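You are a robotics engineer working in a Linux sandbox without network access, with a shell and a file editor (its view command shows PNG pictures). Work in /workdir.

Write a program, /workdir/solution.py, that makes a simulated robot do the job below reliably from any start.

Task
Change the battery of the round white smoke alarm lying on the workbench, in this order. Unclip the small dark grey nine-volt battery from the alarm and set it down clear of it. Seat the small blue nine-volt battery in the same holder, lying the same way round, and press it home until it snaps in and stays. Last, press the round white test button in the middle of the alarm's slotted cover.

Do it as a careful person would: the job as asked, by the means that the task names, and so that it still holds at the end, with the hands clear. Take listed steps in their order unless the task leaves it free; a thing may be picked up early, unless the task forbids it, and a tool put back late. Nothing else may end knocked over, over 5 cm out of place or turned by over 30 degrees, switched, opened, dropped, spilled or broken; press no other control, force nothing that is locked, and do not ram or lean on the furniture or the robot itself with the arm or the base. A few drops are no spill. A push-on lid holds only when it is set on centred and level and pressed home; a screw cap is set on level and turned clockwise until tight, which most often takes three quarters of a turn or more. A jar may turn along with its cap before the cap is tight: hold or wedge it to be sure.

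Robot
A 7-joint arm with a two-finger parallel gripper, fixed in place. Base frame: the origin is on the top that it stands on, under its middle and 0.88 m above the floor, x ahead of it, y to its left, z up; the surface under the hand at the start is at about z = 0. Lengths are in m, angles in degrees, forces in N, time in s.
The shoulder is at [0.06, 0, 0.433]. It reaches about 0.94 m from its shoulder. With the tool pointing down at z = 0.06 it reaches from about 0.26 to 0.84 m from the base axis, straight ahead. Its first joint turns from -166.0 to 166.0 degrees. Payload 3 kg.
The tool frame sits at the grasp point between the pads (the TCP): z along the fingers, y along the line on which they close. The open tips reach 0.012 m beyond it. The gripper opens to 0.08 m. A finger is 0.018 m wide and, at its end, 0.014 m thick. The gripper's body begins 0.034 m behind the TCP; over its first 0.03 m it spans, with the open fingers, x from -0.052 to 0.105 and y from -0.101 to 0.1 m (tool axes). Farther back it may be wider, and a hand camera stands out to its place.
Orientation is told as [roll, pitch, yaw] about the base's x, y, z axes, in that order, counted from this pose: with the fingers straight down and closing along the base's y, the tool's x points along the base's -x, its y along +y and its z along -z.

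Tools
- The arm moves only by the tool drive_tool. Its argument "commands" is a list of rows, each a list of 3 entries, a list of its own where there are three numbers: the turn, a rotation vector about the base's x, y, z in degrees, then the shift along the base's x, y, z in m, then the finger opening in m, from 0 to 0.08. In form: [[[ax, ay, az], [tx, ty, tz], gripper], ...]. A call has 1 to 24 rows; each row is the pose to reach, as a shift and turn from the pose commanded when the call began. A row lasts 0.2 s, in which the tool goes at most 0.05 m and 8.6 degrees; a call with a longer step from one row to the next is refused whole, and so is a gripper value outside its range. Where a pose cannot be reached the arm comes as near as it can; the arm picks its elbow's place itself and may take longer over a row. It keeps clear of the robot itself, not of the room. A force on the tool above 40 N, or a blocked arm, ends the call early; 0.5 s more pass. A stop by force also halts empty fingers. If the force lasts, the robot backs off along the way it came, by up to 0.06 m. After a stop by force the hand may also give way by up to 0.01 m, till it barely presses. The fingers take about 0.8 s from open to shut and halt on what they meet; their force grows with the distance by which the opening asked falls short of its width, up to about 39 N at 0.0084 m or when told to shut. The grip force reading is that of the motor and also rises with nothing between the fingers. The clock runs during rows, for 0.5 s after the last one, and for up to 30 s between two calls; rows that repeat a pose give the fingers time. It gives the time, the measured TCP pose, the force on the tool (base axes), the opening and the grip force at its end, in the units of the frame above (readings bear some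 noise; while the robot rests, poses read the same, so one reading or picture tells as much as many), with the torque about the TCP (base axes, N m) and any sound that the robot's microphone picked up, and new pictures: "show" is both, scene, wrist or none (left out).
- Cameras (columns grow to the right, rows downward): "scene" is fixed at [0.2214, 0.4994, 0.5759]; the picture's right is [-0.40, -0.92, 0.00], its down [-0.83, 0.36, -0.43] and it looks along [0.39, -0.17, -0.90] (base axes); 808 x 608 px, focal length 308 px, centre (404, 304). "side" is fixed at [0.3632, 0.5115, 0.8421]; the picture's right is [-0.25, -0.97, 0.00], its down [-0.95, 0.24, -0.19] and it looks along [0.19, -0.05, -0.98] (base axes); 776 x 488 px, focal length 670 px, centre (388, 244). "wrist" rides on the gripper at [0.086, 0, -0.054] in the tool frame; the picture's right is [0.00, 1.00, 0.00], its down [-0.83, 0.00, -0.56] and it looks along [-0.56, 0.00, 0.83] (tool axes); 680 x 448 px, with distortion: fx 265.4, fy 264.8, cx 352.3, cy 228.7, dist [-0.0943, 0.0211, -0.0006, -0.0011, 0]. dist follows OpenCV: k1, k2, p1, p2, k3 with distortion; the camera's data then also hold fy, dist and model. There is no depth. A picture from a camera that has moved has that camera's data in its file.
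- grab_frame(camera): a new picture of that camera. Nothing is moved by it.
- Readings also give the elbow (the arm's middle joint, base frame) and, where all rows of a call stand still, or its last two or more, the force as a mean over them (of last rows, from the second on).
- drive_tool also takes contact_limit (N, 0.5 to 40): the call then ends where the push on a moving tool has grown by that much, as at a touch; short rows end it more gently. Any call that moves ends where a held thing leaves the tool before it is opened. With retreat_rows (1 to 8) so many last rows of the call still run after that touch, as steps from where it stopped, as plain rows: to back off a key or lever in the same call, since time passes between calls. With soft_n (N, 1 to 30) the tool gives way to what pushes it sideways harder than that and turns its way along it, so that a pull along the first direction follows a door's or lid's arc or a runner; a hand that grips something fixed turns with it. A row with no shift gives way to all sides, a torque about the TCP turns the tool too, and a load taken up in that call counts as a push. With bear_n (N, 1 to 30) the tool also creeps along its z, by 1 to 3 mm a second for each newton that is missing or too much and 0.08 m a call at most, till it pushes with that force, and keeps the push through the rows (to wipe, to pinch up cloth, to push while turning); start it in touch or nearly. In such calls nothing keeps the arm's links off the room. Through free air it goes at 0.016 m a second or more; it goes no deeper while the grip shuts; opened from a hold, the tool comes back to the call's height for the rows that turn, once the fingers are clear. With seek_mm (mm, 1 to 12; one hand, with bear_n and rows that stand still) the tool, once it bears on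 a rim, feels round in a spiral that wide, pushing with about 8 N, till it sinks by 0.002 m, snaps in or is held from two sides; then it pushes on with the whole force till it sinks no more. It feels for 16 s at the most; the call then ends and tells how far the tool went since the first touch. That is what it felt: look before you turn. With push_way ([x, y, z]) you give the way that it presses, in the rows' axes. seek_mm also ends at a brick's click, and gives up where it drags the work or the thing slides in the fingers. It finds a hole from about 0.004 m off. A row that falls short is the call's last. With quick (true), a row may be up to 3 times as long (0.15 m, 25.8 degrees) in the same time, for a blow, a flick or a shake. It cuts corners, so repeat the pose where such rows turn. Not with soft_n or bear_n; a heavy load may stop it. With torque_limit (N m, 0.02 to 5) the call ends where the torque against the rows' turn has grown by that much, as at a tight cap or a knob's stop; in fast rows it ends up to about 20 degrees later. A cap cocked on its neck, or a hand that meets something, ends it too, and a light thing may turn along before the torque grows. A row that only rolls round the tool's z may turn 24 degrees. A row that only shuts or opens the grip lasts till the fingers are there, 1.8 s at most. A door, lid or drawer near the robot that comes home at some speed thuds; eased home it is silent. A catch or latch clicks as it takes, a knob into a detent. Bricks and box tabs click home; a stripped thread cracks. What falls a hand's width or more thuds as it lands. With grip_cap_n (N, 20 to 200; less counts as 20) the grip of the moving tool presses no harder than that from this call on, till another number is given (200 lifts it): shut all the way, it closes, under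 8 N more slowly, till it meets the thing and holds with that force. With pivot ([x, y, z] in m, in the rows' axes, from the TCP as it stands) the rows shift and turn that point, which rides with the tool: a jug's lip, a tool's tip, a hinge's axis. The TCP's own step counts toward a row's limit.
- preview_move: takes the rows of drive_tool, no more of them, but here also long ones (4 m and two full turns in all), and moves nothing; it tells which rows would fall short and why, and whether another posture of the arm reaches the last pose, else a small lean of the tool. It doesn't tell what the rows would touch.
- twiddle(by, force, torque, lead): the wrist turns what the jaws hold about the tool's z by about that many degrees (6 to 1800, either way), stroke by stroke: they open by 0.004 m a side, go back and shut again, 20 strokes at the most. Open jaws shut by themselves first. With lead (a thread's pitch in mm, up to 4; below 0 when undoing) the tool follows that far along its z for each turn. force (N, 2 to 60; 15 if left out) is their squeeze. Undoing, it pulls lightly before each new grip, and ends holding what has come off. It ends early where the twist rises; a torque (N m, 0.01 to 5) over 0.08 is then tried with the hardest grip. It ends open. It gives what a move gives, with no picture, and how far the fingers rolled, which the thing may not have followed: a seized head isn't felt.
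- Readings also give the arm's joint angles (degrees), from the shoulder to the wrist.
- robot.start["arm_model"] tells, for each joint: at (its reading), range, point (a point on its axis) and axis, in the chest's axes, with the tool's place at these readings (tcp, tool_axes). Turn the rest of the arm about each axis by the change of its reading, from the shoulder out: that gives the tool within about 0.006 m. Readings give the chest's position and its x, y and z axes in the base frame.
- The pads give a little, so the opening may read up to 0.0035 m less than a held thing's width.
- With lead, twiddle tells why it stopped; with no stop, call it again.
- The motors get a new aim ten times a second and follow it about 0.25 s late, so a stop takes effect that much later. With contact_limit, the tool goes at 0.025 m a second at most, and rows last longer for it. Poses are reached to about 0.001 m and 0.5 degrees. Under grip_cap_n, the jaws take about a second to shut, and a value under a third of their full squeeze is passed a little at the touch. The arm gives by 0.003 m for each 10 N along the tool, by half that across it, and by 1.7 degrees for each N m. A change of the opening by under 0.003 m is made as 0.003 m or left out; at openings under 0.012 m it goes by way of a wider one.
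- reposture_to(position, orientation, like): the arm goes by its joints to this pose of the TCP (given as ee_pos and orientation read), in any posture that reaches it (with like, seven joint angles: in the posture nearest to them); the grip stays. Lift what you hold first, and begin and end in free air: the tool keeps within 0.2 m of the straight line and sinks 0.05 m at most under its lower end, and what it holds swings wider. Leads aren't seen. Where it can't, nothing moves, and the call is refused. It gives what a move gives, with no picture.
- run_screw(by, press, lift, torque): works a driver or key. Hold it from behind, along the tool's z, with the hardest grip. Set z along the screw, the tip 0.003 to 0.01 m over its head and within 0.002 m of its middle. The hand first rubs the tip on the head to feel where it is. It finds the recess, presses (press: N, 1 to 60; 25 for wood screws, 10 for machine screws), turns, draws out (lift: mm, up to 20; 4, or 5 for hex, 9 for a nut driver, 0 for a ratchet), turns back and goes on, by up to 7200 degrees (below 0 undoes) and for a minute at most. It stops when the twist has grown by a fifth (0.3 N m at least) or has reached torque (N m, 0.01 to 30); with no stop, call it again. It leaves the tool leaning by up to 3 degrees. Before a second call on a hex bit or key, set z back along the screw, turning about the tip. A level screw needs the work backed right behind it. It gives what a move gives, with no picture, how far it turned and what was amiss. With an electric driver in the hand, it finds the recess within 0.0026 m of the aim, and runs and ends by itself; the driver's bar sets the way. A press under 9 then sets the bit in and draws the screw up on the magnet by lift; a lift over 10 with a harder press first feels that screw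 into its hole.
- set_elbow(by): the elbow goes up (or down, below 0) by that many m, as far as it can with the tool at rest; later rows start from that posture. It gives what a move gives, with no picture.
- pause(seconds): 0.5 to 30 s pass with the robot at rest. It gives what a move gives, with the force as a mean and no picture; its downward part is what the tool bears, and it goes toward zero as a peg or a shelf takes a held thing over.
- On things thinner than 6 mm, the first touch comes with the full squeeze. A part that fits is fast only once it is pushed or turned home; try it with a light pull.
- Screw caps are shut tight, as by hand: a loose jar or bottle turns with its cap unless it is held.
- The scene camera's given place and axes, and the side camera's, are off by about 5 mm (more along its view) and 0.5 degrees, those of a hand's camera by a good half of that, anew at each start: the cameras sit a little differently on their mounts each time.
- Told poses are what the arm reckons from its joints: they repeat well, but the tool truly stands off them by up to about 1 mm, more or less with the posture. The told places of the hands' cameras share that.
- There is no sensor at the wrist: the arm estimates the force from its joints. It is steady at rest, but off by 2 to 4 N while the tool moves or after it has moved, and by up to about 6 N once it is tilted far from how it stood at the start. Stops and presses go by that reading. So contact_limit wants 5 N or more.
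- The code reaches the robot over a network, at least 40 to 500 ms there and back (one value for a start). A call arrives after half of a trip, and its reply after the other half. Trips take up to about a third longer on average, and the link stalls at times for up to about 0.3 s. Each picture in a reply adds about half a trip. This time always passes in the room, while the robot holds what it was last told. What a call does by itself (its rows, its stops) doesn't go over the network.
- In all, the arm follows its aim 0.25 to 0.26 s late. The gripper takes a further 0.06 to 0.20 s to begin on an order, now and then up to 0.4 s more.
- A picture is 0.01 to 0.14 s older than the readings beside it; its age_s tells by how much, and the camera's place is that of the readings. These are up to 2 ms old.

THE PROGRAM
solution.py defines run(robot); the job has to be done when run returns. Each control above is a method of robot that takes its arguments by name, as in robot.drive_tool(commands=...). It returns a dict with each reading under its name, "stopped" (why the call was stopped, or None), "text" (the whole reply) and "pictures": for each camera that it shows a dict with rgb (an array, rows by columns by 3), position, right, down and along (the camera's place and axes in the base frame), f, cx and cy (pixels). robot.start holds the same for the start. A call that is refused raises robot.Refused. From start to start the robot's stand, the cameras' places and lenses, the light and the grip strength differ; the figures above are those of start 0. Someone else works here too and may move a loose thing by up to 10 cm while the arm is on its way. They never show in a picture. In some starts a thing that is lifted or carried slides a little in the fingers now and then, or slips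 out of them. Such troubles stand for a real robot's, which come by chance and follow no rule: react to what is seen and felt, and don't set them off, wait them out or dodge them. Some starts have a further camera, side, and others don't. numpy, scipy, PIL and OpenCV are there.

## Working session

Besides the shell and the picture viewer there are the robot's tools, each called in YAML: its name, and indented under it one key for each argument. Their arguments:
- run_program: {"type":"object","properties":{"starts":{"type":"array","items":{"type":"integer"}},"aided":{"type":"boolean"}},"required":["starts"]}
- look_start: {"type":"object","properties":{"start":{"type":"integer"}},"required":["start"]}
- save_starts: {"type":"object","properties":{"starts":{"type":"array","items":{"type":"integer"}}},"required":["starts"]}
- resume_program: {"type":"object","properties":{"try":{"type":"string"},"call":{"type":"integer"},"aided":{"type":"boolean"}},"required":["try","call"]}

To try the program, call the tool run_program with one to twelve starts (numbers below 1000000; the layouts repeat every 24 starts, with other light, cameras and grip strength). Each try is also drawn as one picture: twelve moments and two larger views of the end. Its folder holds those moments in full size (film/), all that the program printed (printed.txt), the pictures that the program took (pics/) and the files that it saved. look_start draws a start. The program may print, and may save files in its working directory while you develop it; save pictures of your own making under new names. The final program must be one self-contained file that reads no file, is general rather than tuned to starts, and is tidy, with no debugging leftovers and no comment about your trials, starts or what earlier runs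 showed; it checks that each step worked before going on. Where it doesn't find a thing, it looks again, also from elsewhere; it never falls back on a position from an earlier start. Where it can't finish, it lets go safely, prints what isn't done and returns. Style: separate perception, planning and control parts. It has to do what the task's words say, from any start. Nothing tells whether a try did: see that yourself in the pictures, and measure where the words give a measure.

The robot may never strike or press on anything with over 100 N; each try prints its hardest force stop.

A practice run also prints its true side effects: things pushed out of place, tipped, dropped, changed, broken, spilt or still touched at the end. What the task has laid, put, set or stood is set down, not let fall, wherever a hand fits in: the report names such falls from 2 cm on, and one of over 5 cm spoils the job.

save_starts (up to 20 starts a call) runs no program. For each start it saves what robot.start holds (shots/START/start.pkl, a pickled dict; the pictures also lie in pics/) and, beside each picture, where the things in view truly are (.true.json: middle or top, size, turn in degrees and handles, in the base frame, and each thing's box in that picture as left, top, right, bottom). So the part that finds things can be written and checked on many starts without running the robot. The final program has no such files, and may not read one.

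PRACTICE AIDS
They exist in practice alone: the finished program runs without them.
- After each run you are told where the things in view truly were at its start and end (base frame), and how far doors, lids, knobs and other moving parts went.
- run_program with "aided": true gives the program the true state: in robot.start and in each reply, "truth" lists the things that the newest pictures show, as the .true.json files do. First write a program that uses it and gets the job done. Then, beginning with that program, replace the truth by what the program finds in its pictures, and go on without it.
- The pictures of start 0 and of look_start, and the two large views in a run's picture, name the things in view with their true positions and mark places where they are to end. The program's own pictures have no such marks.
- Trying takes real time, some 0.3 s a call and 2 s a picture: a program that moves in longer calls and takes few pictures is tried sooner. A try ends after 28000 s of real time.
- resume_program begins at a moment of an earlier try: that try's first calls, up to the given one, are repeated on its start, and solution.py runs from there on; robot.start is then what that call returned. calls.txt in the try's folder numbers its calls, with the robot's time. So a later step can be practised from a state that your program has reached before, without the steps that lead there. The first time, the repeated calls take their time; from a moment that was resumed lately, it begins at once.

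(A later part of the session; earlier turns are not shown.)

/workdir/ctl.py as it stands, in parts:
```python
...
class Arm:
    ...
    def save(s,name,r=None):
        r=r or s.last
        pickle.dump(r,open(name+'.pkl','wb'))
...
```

run_program:
  starts: [2024,3137,4250,5363,6476,7589,8702,9815,10928,12041,13154,14267]

```text
start 2024: the program ran to its end; ended at 160 s after 90 calls; force stops 0; side effects: none; picture: runs/032_start2024/film.png
truly, at the start (base frame, m): smoke alarm middle [0.467, 0.509, 0.017], turned -135.0 degrees; smoke alarm test key middle [0.448, 0.528, 0.036], slid to -0.0 (shut 0.0, open 0.002); old nine volt battery middle [0.485, 0.491, 0.031], turned -135.0 degrees; hanging cleat middle [0.382, 0.141, 0.019], turned -132.0 degrees; new nine volt battery middle [0.524, 0.622, 0.009], turned 135.0 degrees; cup hinge middle [0.558, 0.113, 0.01], turned -105.0 degrees
truly, at the end (base frame, m): smoke alarm middle [0.464, 0.509, 0.017], turned -135.0 degrees; smoke alarm test key middle [0.446, 0.527, 0.036], slid to -0.0 (shut 0.0, open 0.002); new nine volt battery middle [0.483, 0.491, 0.031], turned -135.0 degrees; old nine volt battery middle [0.358, 0.405, 0.009], turned -136.0 degrees; battery pack middle [0.717, 0.307, 0.031], turned -135.0 degrees; outlet tester middle [0.764, 0.58, 0.011], turned -135.0 degrees; safety goggles middle [0.679, 0.75, 0.037], turned -115.0 degrees; hanging cleat middle [0.382, 0.141, 0.019], turned -132.0 degrees; cup hinge middle [0.558, 0.113, 0.01], turned -105.0 degrees
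truly, parts that move: smoke alarm test key slides from 0 (shut) to 2 (open) mm: -0 at the start, -0 to 2 on the way, -0 at the end

start 3137: the program ran to its end; ended at 236 s after 131 calls; force stops 0; side effects: none; picture: runs/032_start3137/film.png
truly, at the start (base frame, m): smoke alarm middle [0.467, 0.509, 0.017], turned -135.0 degrees; smoke alarm test key middle [0.448, 0.527, 0.036], slid to -0.0 (shut 0.0, open 0.002); hanging cleat middle [0.382, 0.141, 0.019], turned -132.0 degrees; cordless drill chuck middle [0.449, -0.05, 0.19], turned to 0.0 degrees (shut 0.0, open 360.0); cup hinge middle [0.558, 0.113, 0.01], turned -105.0 degrees; cordless drill trigger middle [0.489, -0.069, 0.145], slid to -0.0 (shut 0.0, open 0.008); cordless drill middle [0.529, -0.087, 0.141], turned 155.0 degrees; battery pack middle [0.518, -0.082, 0.031], turned 155.0 degrees; battery pack middle [0.717, 0.307, 0.031], turned -135.0 degrees; old nine volt battery middle [0.485, 0.491, 0.031], turned -135.0 degrees; cup hinge middle [0.724, -0.024, 0.01], turned -35.0 degrees
truly, at the end (base frame, m): smoke alarm middle [0.465, 0.507, 0.017], turned -136.0 degrees; smoke alarm test key middle [0.447, 0.525, 0.036], slid to -0.0 (shut 0.0, open 0.002); new nine volt battery middle [0.483, 0.488, 0.031], turned -135.0 degrees; old nine volt battery middle [0.359, 0.406, 0.009], turned -136.0 degrees; battery pack middle [0.717, 0.307, 0.031], turned -135.0 degrees; outlet tester middle [0.764, 0.58, 0.011], turned -135.0 degrees; safety goggles middle [0.679, 0.75, 0.037], turned -115.0 degrees; hanging cleat middle [0.382, 0.141, 0.019], turned -132.0 degrees; cup hinge middle [0.558, 0.113, 0.01], turned -105.0 degrees
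truly, parts that move: smoke alarm test key slides from 0 (shut) to 2 (open) mm: -0 at the start, -0 to 2 on the way, -0 at the end; cordless drill chuck turns from 0 (shut) to 360 (open) degrees: 0 at the start, 0 to 0 on the way, 0 at the end; cordless drill trigger slides from 0 (shut) to 8 (open) mm: -0 at the start, -0 to -0 on the way, -0 at the end

start 4250: the program ran to its end; ended at 154 s after 92 calls; force stops 0; side effects: none; picture: runs/032_start4250/film.png
truly, at the start (base frame, m): smoke alarm middle [0.467, 0.509, 0.017], turned -135.0 degrees; smoke alarm test key middle [0.448, 0.527, 0.036], slid to -0.0 (shut 0.0, open 0.002); cup hinge middle [0.558, 0.113, 0.01], turned -105.0 degrees; hanging cleat middle [0.382, 0.141, 0.019], turned -132.0 degrees; cordless drill chuck middle [0.449, -0.05, 0.19], turned to 0.0 degrees (shut 0.0, open 360.0); cordless drill direction switch middle [0.515, -0.074, 0.226], slid to -0.0 (shut 0.0, open 0.013); battery pack middle [0.717, 0.307, 0.031], turned -135.0 degrees; cordless drill trigger middle [0.489, -0.069, 0.145], slid to -0.0 (shut 0.0, open 0.008); old nine volt battery middle [0.485, 0.491, 0.031], turned -135.0 degrees; cordless drill middle [0.529, -0.087, 0.141], turned 155.0 degrees; battery pack middle [0.518, -0.082, 0.031], turned 155.0 degrees; cup hinge middle [0.724, -0.024, 0.01], turned -35.0 degrees
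truly, at the end (base frame, m): smoke alarm middle [0.466, 0.507, 0.017], turned -135.0 degrees; smoke alarm test key middle [0.447, 0.525, 0.036], slid to -0.0 (shut 0.0, open 0.002); new nine volt battery middle [0.484, 0.489, 0.031], turned -134.0 degrees; old nine volt battery middle [0.36, 0.404, 0.009], turned -135.0 degrees; battery pack middle [0.717, 0.307, 0.031], turned -135.0 degrees; outlet tester middle [0.764, 0.58, 0.011], turned -135.0 degrees; safety goggles middle [0.679, 0.75, 0.037], turned -115.0 degrees; hanging cleat middle [0.382, 0.141, 0.019], turned -132.0 degrees; cup hinge middle [0.558, 0.113, 0.01], turned -105.0 degrees
truly, parts that move: smoke alarm test key slides from 0 (shut) to 2 (open) mm: -0 at the start, -0 to 2 on the way, -0 at the end; cordless drill chuck turns from 0 (shut) to 360 (open) degrees: 0 at the start, 0 to 0 on the way, 0 at the end; cordless drill direction switch slides from 0 (shut) to 13 (open) mm: -0 at the start, -0 to -0 on the way, -0 at the end; cordless drill trigger slides from 0 (shut) to 8 (open) mm: -0 at the start, -0 to -0 on the way, -0 at the end

start 5363: the program ran to its end; ended at 140 s after 92 calls; force stops 0; side effects: none; picture: runs/032_start5363/film.png
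truly, at the start (base frame, m): smoke alarm middle [0.502, 0.544, 0.017], turned -135.0 degrees; smoke alarm test key middle [0.484, 0.563, 0.036], slid to -0.0 (shut 0.0, open 0.002); hanging cleat middle [0.417, 0.177, 0.019], turned -132.0 degrees; cordless drill chuck middle [0.484, -0.015, 0.19], turned to 0.0 degrees (shut 0.0, open 360.0); cup hinge middle [0.593, 0.148, 0.01], turned -105.0 degrees; cordless drill trigger middle [0.524, -0.033, 0.145], slid to -0.0 (shut 0.0, open 0.008); old nine volt battery middle [0.521, 0.526, 0.031], turned -135.0 degrees; cordless drill middle [0.564, -0.052, 0.141], turned 155.0 degrees; battery pack middle [0.752, 0.342, 0.031], turned -135.0 degrees; battery pack middle [0.553, -0.047, 0.031], turned 155.0 degrees
truly, at the end (base frame, m): smoke alarm middle [0.498, 0.543, 0.017], turned -135.0 degrees; smoke alarm test key middle [0.48, 0.561, 0.036], slid to -0.0 (shut 0.0, open 0.002); new nine volt battery middle [0.517, 0.525, 0.031], turned -134.0 degrees; old nine volt battery middle [0.396, 0.438, 0.009], turned -135.0 degrees; battery pack middle [0.752, 0.342, 0.031], turned -135.0 degrees; outlet tester middle [0.799, 0.615, 0.011], turned -135.0 degrees; safety goggles middle [0.714, 0.785, 0.037], turned -115.0 degrees; hanging cleat middle [0.417, 0.177, 0.019], turned -132.0 degrees; cup hinge middle [0.593, 0.148, 0.01], turned -105.0 degrees
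truly, parts that move: smoke alarm test key slides from 0 (shut) to 2 (open) mm: -0 at the start, -0 to 2 on the way, -0 at the end; cordless drill chuck turns from 0 (shut) to 360 (open) degrees: 0 at the start, 0 to 0 on the way, 0 at the end; cordless drill trigger slides from 0 (shut) to 8 (open) mm: -0 at the start, -0 to -0 on the way, -0 at the end

start 6476: the program ran to its end; ended at 135 s after 90 calls; force stops 0; side effects: none; picture: runs/032_start6476/film.png
truly, at the start (base frame, m): smoke alarm middle [0.467, 0.509, 0.017], turned -135.0 degrees; smoke alarm test key middle [0.448, 0.527, 0.036], slid to -0.0 (shut 0.0, open 0.002)
truly, at the end (base frame, m): smoke alarm middle [0.464, 0.507, 0.017], turned -135.0 degrees; smoke alarm test key middle [0.446, 0.526, 0.036], slid to -0.0 (shut 0.0, open 0.002); new nine volt battery middle [0.483, 0.489, 0.031], turned -135.0 degrees; old nine volt battery middle [0.361, 0.403, 0.009], turned -135.0 degrees; battery pack middle [0.717, 0.307, 0.031], turned -135.0 degrees; outlet tester middle [0.764, 0.58, 0.011], turned -135.0 degrees; safety goggles middle [0.679, 0.75, 0.037], turned -115.0 degrees; hanging cleat middle [0.382, 0.141, 0.019], turned -132.0 degrees; cup hinge middle [0.558, 0.113, 0.01], turned -105.0 degrees
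truly, parts that move: smoke alarm test key slides from 0 (shut) to 2 (open) mm: -0 at the start, -0 to 2 on the way, -0 at the end

start 7589: the program ran to its end; ended at 218 s after 111 calls; force stops 0; side effects: none; picture: runs/032_start7589/film.png
truly, at the start (base frame, m): smoke alarm middle [0.467, 0.509, 0.017], turned -135.0 degrees; smoke alarm test key middle [0.448, 0.527, 0.036], slid to -0.0 (shut 0.0, open 0.002); hanging cleat middle [0.382, 0.141, 0.019], turned -132.0 degrees; cup hinge middle [0.558, 0.113, 0.01], turned -105.0 degrees; battery pack middle [0.717, 0.307, 0.031], turned -135.0 degrees; old nine volt battery middle [0.485, 0.491, 0.031], turned -135.0 degrees; cordless drill middle [0.529, -0.087, 0.141], turned 155.0 degrees; battery pack middle [0.518, -0.082, 0.031], turned 155.0 degrees; cup hinge middle [0.724, -0.024, 0.01], turned -35.0 degrees; new nine volt battery middle [0.524, 0.622, 0.009], turned 135.0 degrees
truly, at the end (base frame, m): smoke alarm middle [0.465, 0.507, 0.017], turned -137.0 degrees; smoke alarm test key middle [0.447, 0.526, 0.036], slid to -0.0 (shut 0.0, open 0.002); new nine volt battery middle [0.483, 0.488, 0.031], turned -136.0 degrees; old nine volt battery middle [0.357, 0.406, 0.009], turned -134.0 degrees; battery pack middle [0.717, 0.307, 0.031], turned -135.0 degrees; outlet tester middle [0.764, 0.58, 0.011], turned -135.0 degrees; safety goggles middle [0.679, 0.75, 0.037], turned -115.0 degrees; hanging cleat middle [0.382, 0.141, 0.019], turned -132.0 degrees; cup hinge middle [0.558, 0.113, 0.01], turned -105.0 degrees
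truly, parts that move: smoke alarm test key slides from 0 (shut) to 2 (open) mm: -0 at the start, -0 to 2 on the way, -0 at the end

start 8702: the program ran to its end; ended at 145 s after 90 calls; force stops 0; side effects: none; picture: runs/032_start8702/film.png
truly, at the start (base frame, m): smoke alarm middle [0.467, 0.509, 0.017], turned -135.0 degrees; smoke alarm test key middle [0.448, 0.527, 0.036], slid to -0.0 (shut 0.0, open 0.002); cordless drill chuck middle [0.449, -0.05, 0.19], turned to 0.0 degrees (shut 0.0, open 360.0); cordless drill direction switch middle [0.515, -0.074, 0.226], slid to -0.0 (shut 0.0, open 0.013); cordless drill trigger middle [0.489, -0.069, 0.145], slid to -0.0 (shut 0.0, open 0.008); hanging cleat middle [0.382, 0.141, 0.019], turned -132.0 degrees; cordless drill middle [0.529, -0.087, 0.141], turned 155.0 degrees; cup hinge middle [0.558, 0.113, 0.01], turned -105.0 degrees; battery pack middle [0.518, -0.082, 0.031], turned 155.0 degrees; battery pack middle [0.717, 0.307, 0.031], turned -135.0 degrees; old nine volt battery middle [0.485, 0.491, 0.031], turned -135.0 degrees; cup hinge middle [0.724, -0.024, 0.01], turned -35.0 degrees
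truly, at the end (base frame, m): smoke alarm middle [0.465, 0.505, 0.017], turned -135.0 degrees; smoke alarm test key middle [0.446, 0.524, 0.036], slid to -0.0 (shut 0.0, open 0.002); new nine volt battery middle [0.483, 0.487, 0.031], turned -134.0 degrees; old nine volt battery middle [0.359, 0.401, 0.009], turned -136.0 degrees; battery pack middle [0.717, 0.307, 0.031], turned -135.0 degrees; outlet tester middle [0.764, 0.58, 0.011], turned -135.0 degrees; safety goggles middle [0.679, 0.75, 0.037], turned -115.0 degrees; hanging cleat middle [0.382, 0.141, 0.019], turned -132.0 degrees; cup hinge middle [0.558, 0.113, 0.01], turned -105.0 degrees
truly, parts that move: smoke alarm test key slides from 0 (shut) to 2 (open) mm: -0 at the start, -0 to 2 on the way, -0 at the end; cordless drill chuck turns from 0 (shut) to 360 (open) degrees: 0 at the start, 0 to 0 on the way, 0 at the end; cordless drill direction switch slides from 0 (shut) to 13 (open) mm: -0 at the start, -0 to -0 on the way, -0 at the end; cordless drill trigger slides from 0 (shut) to 8 (open) mm: -0 at the start, -0 to -0 on the way, -0 at the end

start 9815: the program ran to its end; ended at 137 s after 90 calls; force stops 0; side effects: none; picture: runs/032_start9815/film.png
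truly, at the start (base frame, m): smoke alarm middle [0.467, 0.509, 0.017], turned -135.0 degrees; smoke alarm test key middle [0.448, 0.527, 0.036], slid to -0.0 (shut 0.0, open 0.002); cordless drill chuck middle [0.449, -0.05, 0.19], turned to 0.0 degrees (shut 0.0, open 360.0); hanging cleat middle [0.382, 0.141, 0.019], turned -132.0 degrees; cup hinge middle [0.558, 0.113, 0.01], turned -105.0 degrees; cordless drill trigger middle [0.489, -0.069, 0.145], slid to -0.0 (shut 0.0, open 0.008); cordless drill middle [0.529, -0.087, 0.141], turned 155.0 degrees; battery pack middle [0.518, -0.082, 0.031], turned 155.0 degrees; battery pack middle [0.717, 0.307, 0.031], turned -135.0 degrees; old nine volt battery middle [0.485, 0.491, 0.031], turned -135.0 degrees; cup hinge middle [0.724, -0.024, 0.01], turned -35.0 degrees; battery charger plug middle [0.868, -0.034, 0.195], turned -135.0 degrees
truly, at the end (base frame, m): smoke alarm middle [0.464, 0.508, 0.017], turned -135.0 degrees; smoke alarm test key middle [0.446, 0.527, 0.036], slid to -0.0 (shut 0.0, open 0.002); new nine volt battery middle [0.483, 0.491, 0.031], turned -134.0 degrees; old nine volt battery middle [0.361, 0.404, 0.009], turned -135.0 degrees; battery pack middle [0.717, 0.307, 0.031], turned -135.0 degrees; outlet tester middle [0.764, 0.58, 0.011], turned -135.0 degrees; safety goggles middle [0.679, 0.75, 0.037], turned -115.0 degrees; hanging cleat middle [0.382, 0.141, 0.019], turned -132.0 degrees; cup hinge middle [0.558, 0.113, 0.01], turned -105.0 degrees
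truly, parts that move: smoke alarm test key slides from 0 (shut) to 2 (open) mm: -0 at the start, -0 to 2 on the way, -0 at the end; cordless drill chuck turns from 0 (shut) to 360 (open) degrees: 0 at the start, 0 to 0 on the way, 0 at the end; cordless drill trigger slides from 0 (shut) to 8 (open) mm: -0 at the start, -0 to -0 on the way, -0 at the end

start 10928: the program ran to its end; ended at 154 s after 93 calls; force stops 0; side effects: none; picture: runs/032_start10928/film.png
truly, at the start (base frame, m): smoke alarm middle [0.467, 0.509, 0.017], turned -135.0 degrees; smoke alarm test key middle [0.448, 0.528, 0.036], slid to -0.0 (shut 0.0, open 0.002)
truly, at the end (base frame, m): smoke alarm middle [0.463, 0.506, 0.017], turned -136.0 degrees; smoke alarm test key middle [0.445, 0.525, 0.036], slid to -0.0 (shut 0.0, open 0.002); new nine volt battery middle [0.482, 0.488, 0.031], turned -135.0 degrees; old nine volt battery middle [0.357, 0.405, 0.009], turned -135.0 degrees; battery pack middle [0.717, 0.307, 0.031], turned -135.0 degrees; outlet tester middle [0.764, 0.58, 0.011], turned -135.0 degrees; safety goggles middle [0.679, 0.75, 0.037], turned -115.0 degrees; hanging cleat middle [0.382, 0.141, 0.019], turned -132.0 degrees; cup hinge middle [0.558, 0.113, 0.01], turned -105.0 degrees
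truly, parts that move: smoke alarm test key slides from 0 (shut) to 2 (open) mm: -0 at the start, -0 to 2 on the way, -0 at the end

start 12041: the program ran to its end; ended at 138 s after 91 calls; force stops 0; side effects: none; picture: runs/032_start12041/film.png
truly, at the start (base frame, m): smoke alarm middle [0.467, 0.509, 0.017], turned -135.0 degrees; smoke alarm test key middle [0.448, 0.528, 0.036], slid to -0.0 (shut 0.0, open 0.002)
truly, at the end (base frame, m): smoke alarm middle [0.465, 0.506, 0.017], turned -135.0 degrees; smoke alarm test key middle [0.447, 0.525, 0.036], slid to -0.0 (shut 0.0, open 0.002); new nine volt battery middle [0.484, 0.488, 0.031], turned -137.0 degrees; old nine volt battery middle [0.357, 0.404, 0.009], turned -136.0 degrees; battery pack middle [0.717, 0.307, 0.031], turned -135.0 degrees; outlet tester middle [0.764, 0.58, 0.011], turned -135.0 degrees; safety goggles middle [0.679, 0.75, 0.037], turned -115.0 degrees; hanging cleat middle [0.382, 0.141, 0.019], turned -132.0 degrees; cup hinge middle [0.558, 0.113, 0.01], turned -105.0 degrees
truly, parts that move: smoke alarm test key slides from 0 (shut) to 2 (open) mm: -0 at the start, -0 to 2 on the way, -0 at the end

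start 13154: the program ran to its end; ended at 139 s after 90 calls; force stops 0; side effects: none; picture: runs/032_start13154/film.png
truly, at the start (base frame, m): smoke alarm middle [0.467, 0.509, 0.017], turned -135.0 degrees; smoke alarm test key middle [0.448, 0.527, 0.036], slid to -0.0 (shut 0.0, open 0.002); cordless drill chuck middle [0.449, -0.05, 0.19], turned to 0.0 degrees (shut 0.0, open 360.0); cordless drill direction switch middle [0.515, -0.074, 0.226], slid to -0.0 (shut 0.0, open 0.013); cordless drill trigger middle [0.489, -0.069, 0.145], slid to -0.0 (shut 0.0, open 0.008); cordless drill middle [0.529, -0.087, 0.141], turned 155.0 degrees; hanging cleat middle [0.382, 0.141, 0.019], turned -132.0 degrees; cup hinge middle [0.558, 0.113, 0.01], turned -105.0 degrees; battery pack middle [0.518, -0.082, 0.031], turned 155.0 degrees; cup hinge middle [0.724, -0.024, 0.01], turned -35.0 degrees; battery charger plug middle [0.868, -0.034, 0.195], turned -135.0 degrees; battery pack middle [0.717, 0.307, 0.031], turned -135.0 degrees; spanner middle [0.689, -0.173, 0.589], turned 123.0 degrees
truly, at the end (base frame, m): smoke alarm middle [0.465, 0.508, 0.017], turned -136.0 degrees; smoke alarm test key middle [0.446, 0.527, 0.036], slid to -0.0 (shut 0.0, open 0.002); new nine volt battery middle [0.483, 0.49, 0.031], turned -136.0 degrees; old nine volt battery middle [0.359, 0.405, 0.009], turned -136.0 degrees; battery pack middle [0.717, 0.307, 0.031], turned -135.0 degrees; outlet tester middle [0.764, 0.58, 0.011], turned -135.0 degrees; safety goggles middle [0.679, 0.75, 0.037], turned -115.0 degrees; hanging cleat middle [0.382, 0.141, 0.019], turned -132.0 degrees; cup hinge middle [0.558, 0.113, 0.01], turned -105.0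 degrees
truly, parts that move: smoke alarm test key slides from 0 (shut) to 2 (open) mm: -0 at the start, -0 to 2 on the way, -0 at the end; cordless drill chuck turns from 0 (shut) to 360 (open) degrees: 0 at the start, 0 to 0 on the way, 0 at the end; cordless drill direction switch slides from 0 (shut) to 13 (open) mm: -0 at the start, -0 to -0 on the way, -0 at the end; cordless drill trigger slides from 0 (shut) to 8 (open) mm: -0 at the start, -0 to -0 on the way, -0 at the end

start 14267: the program ran to its end; ended at 171 s after 91 calls; force stops 0; side effects: none; picture: runs/032_start14267/film.png
truly, at the start (base frame, m): smoke alarm middle [0.502, 0.544, 0.017], turned -135.0 degrees; smoke alarm test key middle [0.484, 0.563, 0.036], slid to -0.0 (shut 0.0, open 0.002); old nine volt battery middle [0.521, 0.526, 0.031], turned -135.0 degrees; hanging cleat middle [0.417, 0.177, 0.019], turned -132.0 degrees
truly, at the end (base frame, m): smoke alarm middle [0.501, 0.542, 0.017], turned -135.0 degrees; smoke alarm test key middle [0.482, 0.561, 0.036], slid to -0.0 (shut 0.0, open 0.002); new nine volt battery middle [0.519, 0.524, 0.031], turned -135.0 degrees; old nine volt battery middle [0.397, 0.438, 0.009], turned -135.0 degrees; battery pack middle [0.752, 0.342, 0.031], turned -135.0 degrees; outlet tester middle [0.799, 0.615, 0.011], turned -135.0 degrees; safety goggles middle [0.714, 0.785, 0.037], turned -115.0 degrees; hanging cleat middle [0.417, 0.177, 0.019], turned -132.0 degrees; cup hinge middle [0.593, 0.148, 0.01], turned -105.0 degrees
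truly, parts that move: smoke alarm test key slides from 0 (shut) to 2 (open) mm: -0 at the start, -0 to 2 on the way, -0 at the end
```

```bash
cd /workdir && cat runs/032_*/printed.txt | wc -c; python - <<'E'
from PIL import Image, ImageDraw
import glob
fs=sorted(glob.glob('/workdir/runs/032_*/film.png'))
W=Image.new('RGB',(330*4,190*3))
for i,f in enumerate(fs):
    im=Image.open(f).crop((750,620,1080,810)); ImageDraw.Draw(im).text((3,3),f.split('/')[-2],fill=(255,0,0)); W.paste(im,(330*(i%4),190*(i//4)))
W.save('/workdir/ends032.png')
rows=[]
for s in (3137,7589):
    ps=sorted(glob.glob(f'/workdir/runs/032_start{s}/pics/*_wrist.png'))[6:-3]
    rows+= [ps[i:i+6] for i in range(0,len(ps),6)]
W=Image.new('RGB',(255*6,168*len(rows)))
for r,ps in enumerate(rows):
    for c,p in enumerate(ps):
        im=Image.open(p).resize((255,168)); ImageDraw.Draw(im).text((3,3),p.split('/')[-3][9:]+' '+p.split('/')[-1][:3],fill=(255,0,0)); W.paste(im,(255*c,168*r))
W.save('/workdir/extra032.png')
E
```

```text
0
```

View /workdir/ends032.png

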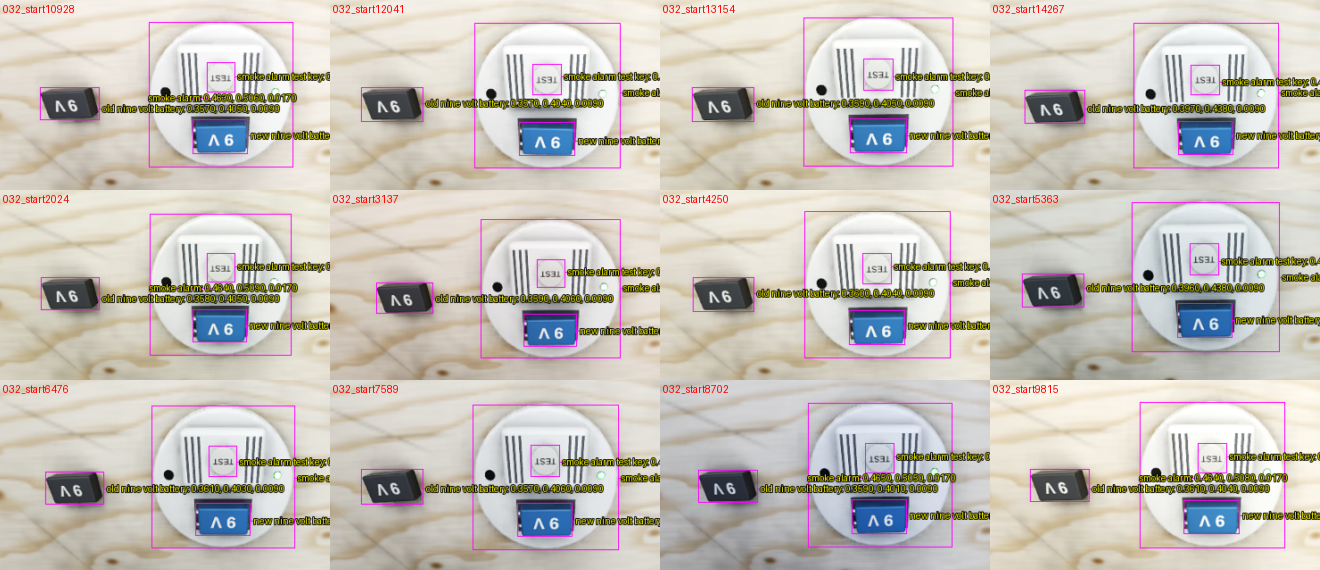

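View /workdir/extra032.png

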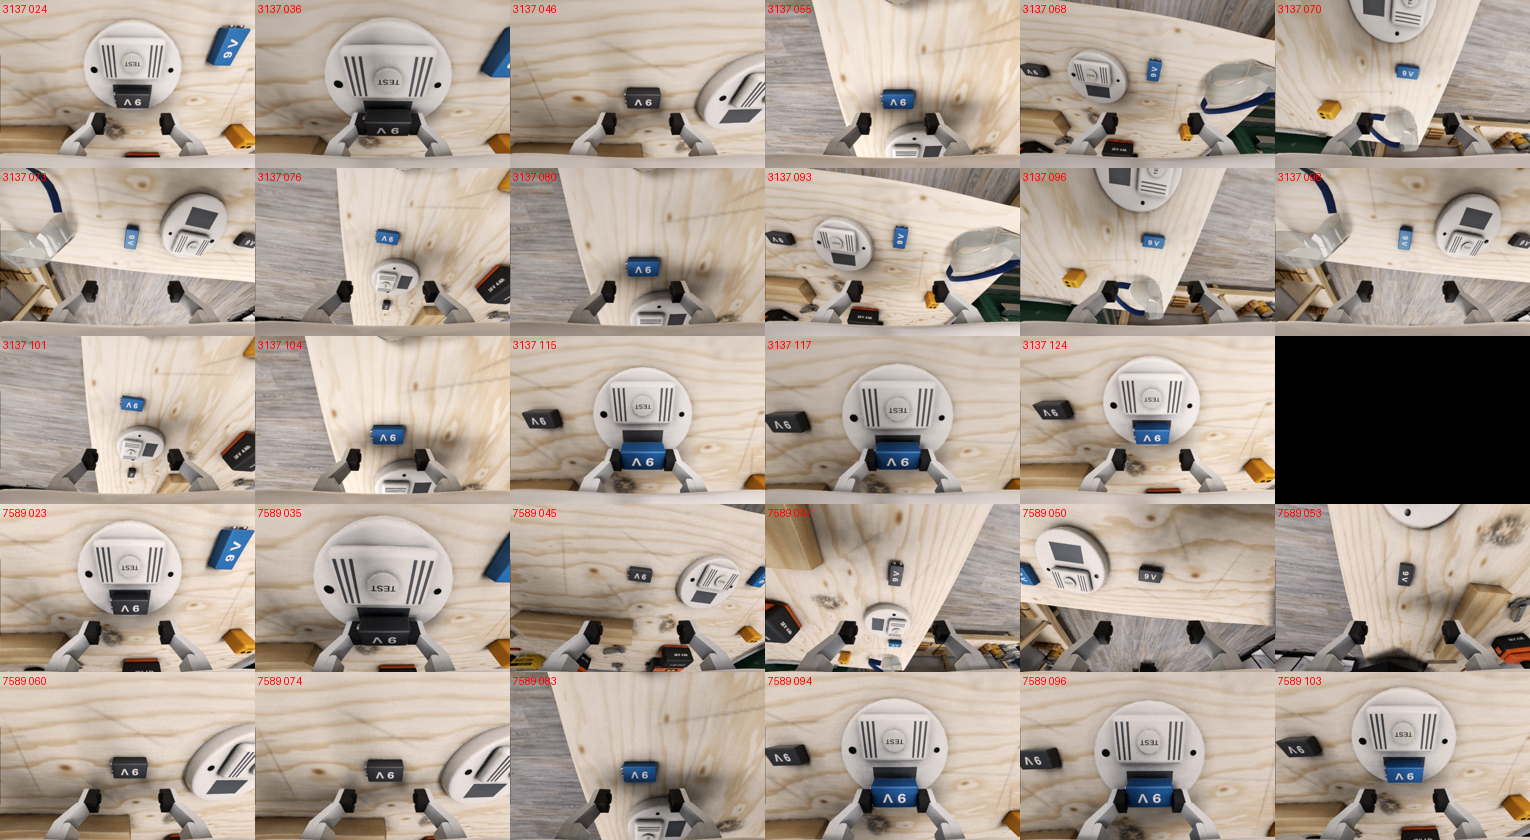

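run_program:
  starts: [24000,48003,72006,96001,120004,144000,168003,192007]

```text
start 24000: the program ran to its end; ended at 238 s after 122 calls; force stops 0; side effects: none; picture: runs/033_start24000/film.png
truly, at the start (base frame, m): smoke alarm middle [0.537, 0.509, 0.017], turned -135.0 degrees; smoke alarm test key middle [0.519, 0.527, 0.036], slid to -0.0 (shut 0.0, open 0.002); old nine volt battery middle [0.556, 0.491, 0.031], turned -135.0 degrees; hanging cleat middle [0.453, 0.141, 0.019], turned -132.0 degrees
truly, at the end (base frame, m): smoke alarm middle [0.532, 0.511, 0.017], turned -136.0 degrees; smoke alarm test key middle [0.513, 0.529, 0.036], slid to -0.0 (shut 0.0, open 0.002); new nine volt battery middle [0.55, 0.493, 0.031], turned -136.0 degrees; old nine volt battery middle [0.426, 0.405, 0.009], turned -136.0 degrees; battery pack middle [0.788, 0.307, 0.031], turned -135.0 degrees; outlet tester middle [0.834, 0.58, 0.011], turned -135.0 degrees; safety goggles middle [0.75, 0.75, 0.037], turned -115.0 degrees; hanging cleat middle [0.453, 0.141, 0.019], turned -132.0 degrees; cup hinge middle [0.629, 0.113, 0.01], turned -105.0 degrees
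truly, parts that move: smoke alarm test key slides from 0 (shut) to 2 (open) mm: -0 at the start, -0 to 2 on the way, -0 at the end

start 48003: the program ran to its end; ended at 138 s after 91 calls; force stops 0; side effects: none; picture: runs/033_start48003/film.png
truly, at the start (base frame, m): smoke alarm middle [0.537, 0.509, 0.017], turned -135.0 degrees; smoke alarm test key middle [0.519, 0.527, 0.036], slid to -0.0 (shut 0.0, open 0.002)
truly, at the end (base frame, m): smoke alarm middle [0.534, 0.507, 0.017], turned -136.0 degrees; smoke alarm test key middle [0.516, 0.525, 0.036], slid to -0.0 (shut 0.0, open 0.002); new nine volt battery middle [0.553, 0.488, 0.031], turned -135.0 degrees; old nine volt battery middle [0.428, 0.403, 0.009], turned -136.0 degrees; battery pack middle [0.788, 0.307, 0.031], turned -135.0 degrees; outlet tester middle [0.834, 0.58, 0.011], turned -135.0 degrees; safety goggles middle [0.75, 0.75, 0.037], turned -115.0 degrees; hanging cleat middle [0.453, 0.141, 0.019], turned -132.0 degrees; cup hinge middle [0.629, 0.113, 0.01], turned -105.0 degrees
truly, parts that move: smoke alarm test key slides from 0 (shut) to 2 (open) mm: -0 at the start, -0 to 2 on the way, -0 at the end

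start 72006: the program ran to its end; ended at 147 s after 91 calls; force stops 0; side effects: none; picture: runs/033_start72006/film.png
truly, at the start (base frame, m): smoke alarm middle [0.537, 0.509, 0.017], turned -135.0 degrees; smoke alarm test key middle [0.519, 0.527, 0.036], slid to -0.0 (shut 0.0, open 0.002)
truly, at the end (base frame, m): smoke alarm middle [0.536, 0.507, 0.017], turned -136.0 degrees; smoke alarm test key middle [0.518, 0.526, 0.036], slid to -0.0 (shut 0.0, open 0.002); new nine volt battery middle [0.554, 0.489, 0.031], turned -135.0 degrees; old nine volt battery middle [0.43, 0.403, 0.009], turned -135.0 degrees; battery pack middle [0.788, 0.307, 0.031], turned -135.0 degrees; outlet tester middle [0.834, 0.58, 0.011], turned -135.0 degrees; safety goggles middle [0.75, 0.75, 0.037], turned -115.0 degrees; hanging cleat middle [0.453, 0.141, 0.019], turned -132.0 degrees; cup hinge middle [0.629, 0.113, 0.01], turned -105.0 degrees
truly, parts that move: smoke alarm test key slides from 0 (shut) to 2 (open) mm: -0 at the start, -0 to 2 on the way, -0 at the end

start 96001: the program ran to its end; ended at 141 s after 90 calls; force stops 0; side effects: none; picture: runs/033_start96001/film.png
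truly, at the start (base frame, m): smoke alarm middle [0.502, 0.544, 0.017], turned -135.0 degrees; smoke alarm test key middle [0.484, 0.563, 0.036], slid to -0.0 (shut 0.0, open 0.002)
truly, at the end (base frame, m): smoke alarm middle [0.497, 0.543, 0.017], turned -136.0 degrees; smoke alarm test key middle [0.479, 0.562, 0.036], slid to -0.0 (shut 0.0, open 0.002); new nine volt battery middle [0.515, 0.525, 0.031], turned -135.0 degrees; old nine volt battery middle [0.393, 0.438, 0.009], turned -136.0 degrees; battery pack middle [0.752, 0.342, 0.031], turned -135.0 degrees; outlet tester middle [0.799, 0.615, 0.011], turned -135.0 degrees; safety goggles middle [0.714, 0.785, 0.037], turned -115.0 degrees; hanging cleat middle [0.417, 0.177, 0.019], turned -132.0 degrees; cup hinge middle [0.593, 0.148, 0.01], turned -105.0 degrees
truly, parts that move: smoke alarm test key slides from 0 (shut) to 2 (open) mm: -0 at the start, -0 to 2 on the way, -0 at the end

start 120004: the program ran to its end; ended at 231 s after 140 calls; force stops 0; side effects: none; picture: runs/033_start120004/film.png
truly, at the start (base frame, m): smoke alarm middle [0.502, 0.544, 0.017], turned -135.0 degrees; smoke alarm test key middle [0.484, 0.563, 0.036], slid to -0.0 (shut 0.0, open 0.002); old nine volt battery middle [0.521, 0.526, 0.031], turned -135.0 degrees; hanging cleat middle [0.417, 0.177, 0.019], turned -132.0 degrees
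truly, at the end (base frame, m): smoke alarm middle [0.5, 0.543, 0.017], turned -136.0 degrees; smoke alarm test key middle [0.482, 0.562, 0.036], slid to -0.0 (shut 0.0, open 0.002); new nine volt battery middle [0.518, 0.525, 0.031], turned -136.0 degrees; old nine volt battery middle [0.402, 0.45, 0.009], turned -124.0 degrees; battery pack middle [0.752, 0.342, 0.031], turned -135.0 degrees; outlet tester middle [0.799, 0.615, 0.011], turned -135.0 degrees; safety goggles middle [0.714, 0.785, 0.037], turned -115.0 degrees; hanging cleat middle [0.417, 0.177, 0.019], turned -132.0 degrees; cup hinge middle [0.593, 0.148, 0.01], turned -105.0 degrees
truly, parts that move: smoke alarm test key slides from 0 (shut) to 2 (open) mm: -0 at the start, -0 to 2 on the way, -0 at the end

start 144000: the program ran to its end; ended at 146 s after 92 calls; force stops 0; side effects: none; picture: runs/033_start144000/film.png
truly, at the start (base frame, m): smoke alarm middle [0.537, 0.509, 0.017], turned -135.0 degrees; smoke alarm test key middle [0.519, 0.527, 0.036], slid to -0.0 (shut 0.0, open 0.002); cordless drill chuck middle [0.519, -0.05, 0.19], turned to 0.0 degrees (shut 0.0, open 360.0); hanging cleat middle [0.453, 0.141, 0.019], turned -132.0 degrees; cordless drill direction switch middle [0.586, -0.074, 0.226], slid to -0.0 (shut 0.0, open 0.013); cordless drill trigger middle [0.56, -0.069, 0.145], slid to -0.0 (shut 0.0, open 0.008); cup hinge middle [0.629, 0.113, 0.01], turned -105.0 degrees; cordless drill middle [0.599, -0.087, 0.141], turned 155.0 degrees; old nine volt battery middle [0.556, 0.491, 0.031], turned -135.0 degrees; battery pack middle [0.788, 0.307, 0.031], turned -135.0 degrees; battery pack middle [0.589, -0.082, 0.031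], turned 155.0 degrees
truly, at the end (base frame, m): smoke alarm middle [0.534, 0.508, 0.017], turned -135.0 degrees; smoke alarm test key middle [0.516, 0.526, 0.036], slid to -0.0 (shut 0.0, open 0.002); new nine volt battery middle [0.553, 0.49, 0.031], turned -134.0 degrees; old nine volt battery middle [0.431, 0.404, 0.009], turned -135.0 degrees; battery pack middle [0.788, 0.307, 0.031], turned -135.0 degrees; outlet tester middle [0.834, 0.58, 0.011], turned -135.0 degrees; safety goggles middle [0.75, 0.75, 0.037], turned -115.0 degrees; hanging cleat middle [0.453, 0.141, 0.019], turned -132.0 degrees; cup hinge middle [0.629, 0.113, 0.01], turned -105.0 degrees
truly, parts that move: smoke alarm test key slides from 0 (shut) to 2 (open) mm: -0 at the start, -0 to 2 on the way, -0 at the end; cordless drill chuck turns from 0 (shut) to 360 (open) degrees: 0 at the start, 0 to 0 on the way, 0 at the end; cordless drill direction switch slides from 0 (shut) to 13 (open) mm: -0 at the start, -0 to -0 on the way, -0 at the end; cordless drill trigger slides from 0 (shut) to 8 (open) mm: -0 at the start, -0 to -0 on the way, -0 at the end

start 168003: the program ran to its end; ended at 143 s after 90 calls; force stops 0; side effects: none; picture: runs/033_start168003/film.png
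truly, at the start (base frame, m): smoke alarm middle [0.537, 0.509, 0.017], turned -135.0 degrees; smoke alarm test key middle [0.519, 0.528, 0.036], slid to -0.0 (shut 0.0, open 0.002)
truly, at the end (base frame, m): smoke alarm middle [0.533, 0.506, 0.017], turned -135.0 degrees; smoke alarm test key middle [0.515, 0.525, 0.036], slid to -0.0 (shut 0.0, open 0.002); new nine volt battery middle [0.552, 0.488, 0.031], turned -135.0 degrees; old nine volt battery middle [0.429, 0.402, 0.009], turned -135.0 degrees; battery pack middle [0.788, 0.307, 0.031], turned -135.0 degrees; outlet tester middle [0.834, 0.58, 0.011], turned -135.0 degrees; safety goggles middle [0.749, 0.75, 0.037], turned -115.0 degrees; hanging cleat middle [0.453, 0.141, 0.019], turned -132.0 degrees; cup hinge middle [0.629, 0.113, 0.01], turned -105.0 degrees
truly, parts that move: smoke alarm test key slides from 0 (shut) to 2 (open) mm: -0 at the start, -0 to 2 on the way, -0 at the end

start 192007: the program ran to its end; ended at 157 s after 92 calls; force stops 0; side effects: none; picture: runs/033_start192007/film.png
truly, at the start (base frame, m): smoke alarm middle [0.502, 0.544, 0.017], turned -135.0 degrees; smoke alarm test key middle [0.484, 0.563, 0.036], slid to -0.0 (shut 0.0, open 0.002)
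truly, at the end (base frame, m): smoke alarm middle [0.499, 0.542, 0.017], turned -135.0 degrees; smoke alarm test key middle [0.481, 0.56, 0.036], slid to -0.0 (shut 0.0, open 0.002); new nine volt battery middle [0.518, 0.524, 0.031], turned -136.0 degrees; old nine volt battery middle [0.392, 0.44, 0.009], turned -136.0 degrees; battery pack middle [0.752, 0.342, 0.031], turned -135.0 degrees; outlet tester middle [0.799, 0.615, 0.011], turned -135.0 degrees; safety goggles middle [0.714, 0.785, 0.037], turned -115.0 degrees; hanging cleat middle [0.417, 0.177, 0.019], turned -132.0 degrees; cup hinge middle [0.593, 0.148, 0.01], turned -105.0 degrees
truly, parts that move: smoke alarm test key slides from 0 (shut) to 2 (open) mm: -0 at the start, -0 to 2 on the way, -0 at the end
```

```bash
cd /workdir && cat runs/033_*/printed.txt | wc -c; cmp solution.py runs/033_start24000/solution.py && cmp solution.py runs/032_start2024/solution.py && echo same; python - <<'E'
from PIL import Image, ImageDraw
import glob
fs=sorted(glob.glob('/workdir/runs/033_*/film.png'))
rows=[]
for s in (24000,120004):
    ps=sorted(glob.glob(f'/workdir/runs/033_start{s}/pics/*_wrist.png'))[7:-3]
    rows+= [ps[i:i+7] for i in range(0,len(ps),7)]
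W=Image.new('RGB',(1400,380+132*len(rows)))
for i,f in enumerate(fs):
    im=Image.open(f).crop((750,620,1100,810)); ImageDraw.Draw(im).text((3,3),f.split('/')[-2],fill=(255,0,0)); W.paste(im,(350*(i%4),190*(i//4)))
for r,ps in enumerate(rows):
    for c,p in enumerate(ps):
        im=Image.open(p).resize((200,132)); ImageDraw.Draw(im).text((3,3),p.split('/')[-3][9:]+' '+p.split('/')[-1][:3],fill=(255,0,0)); W.paste(im,(200*c,380+132*r))
W.save('/workdir/ends033.png')
E
```

```text
0
same
```

View /workdir/ends033.png

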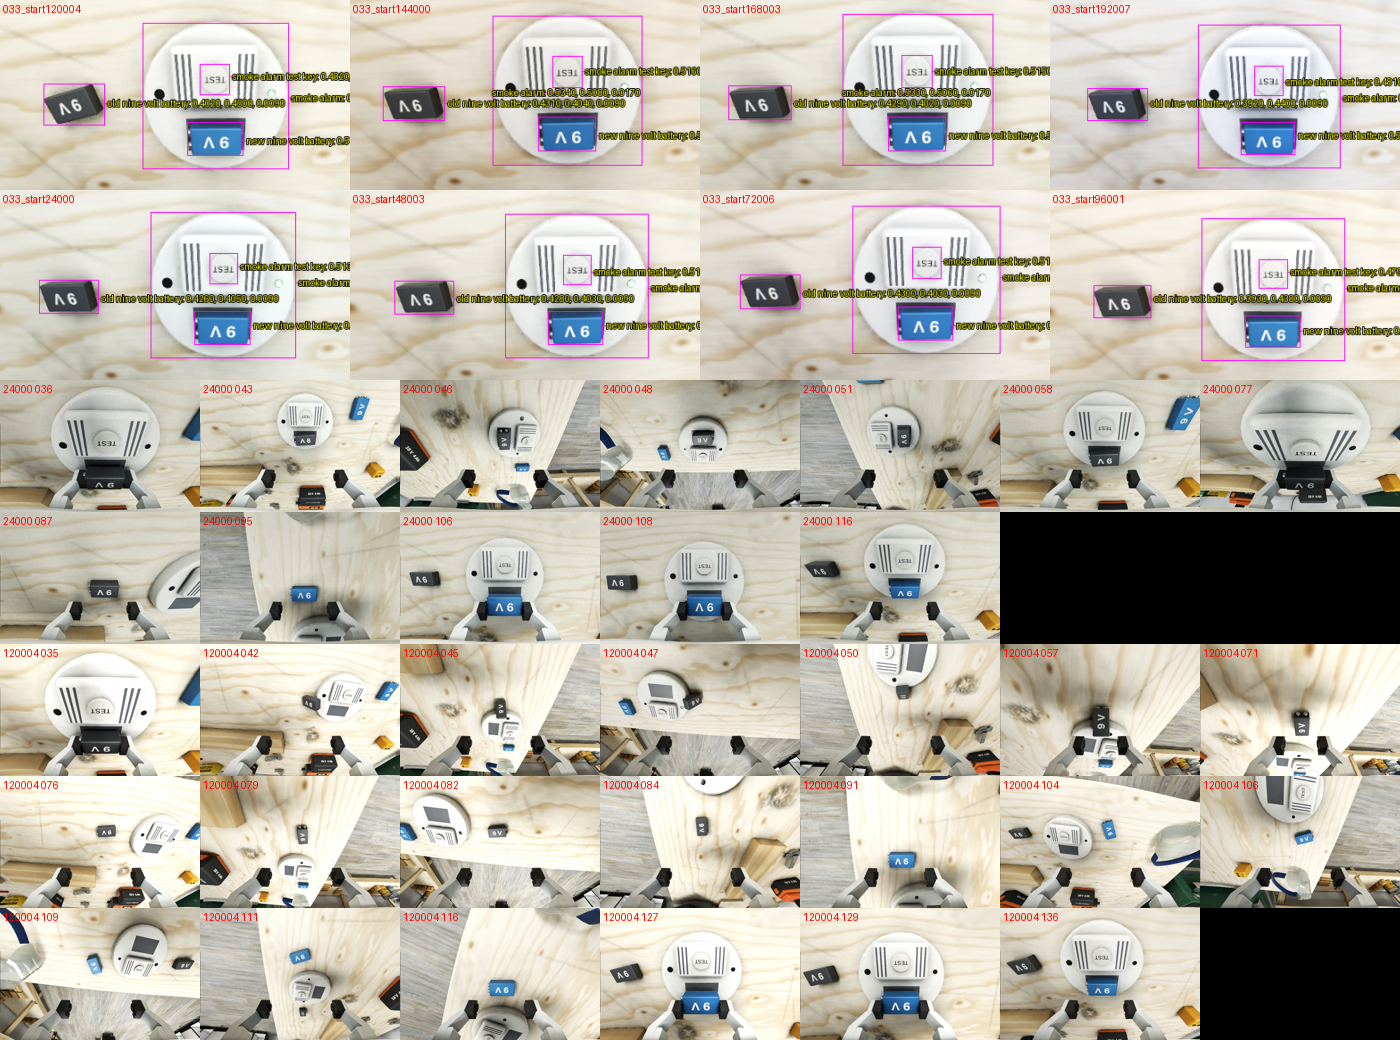

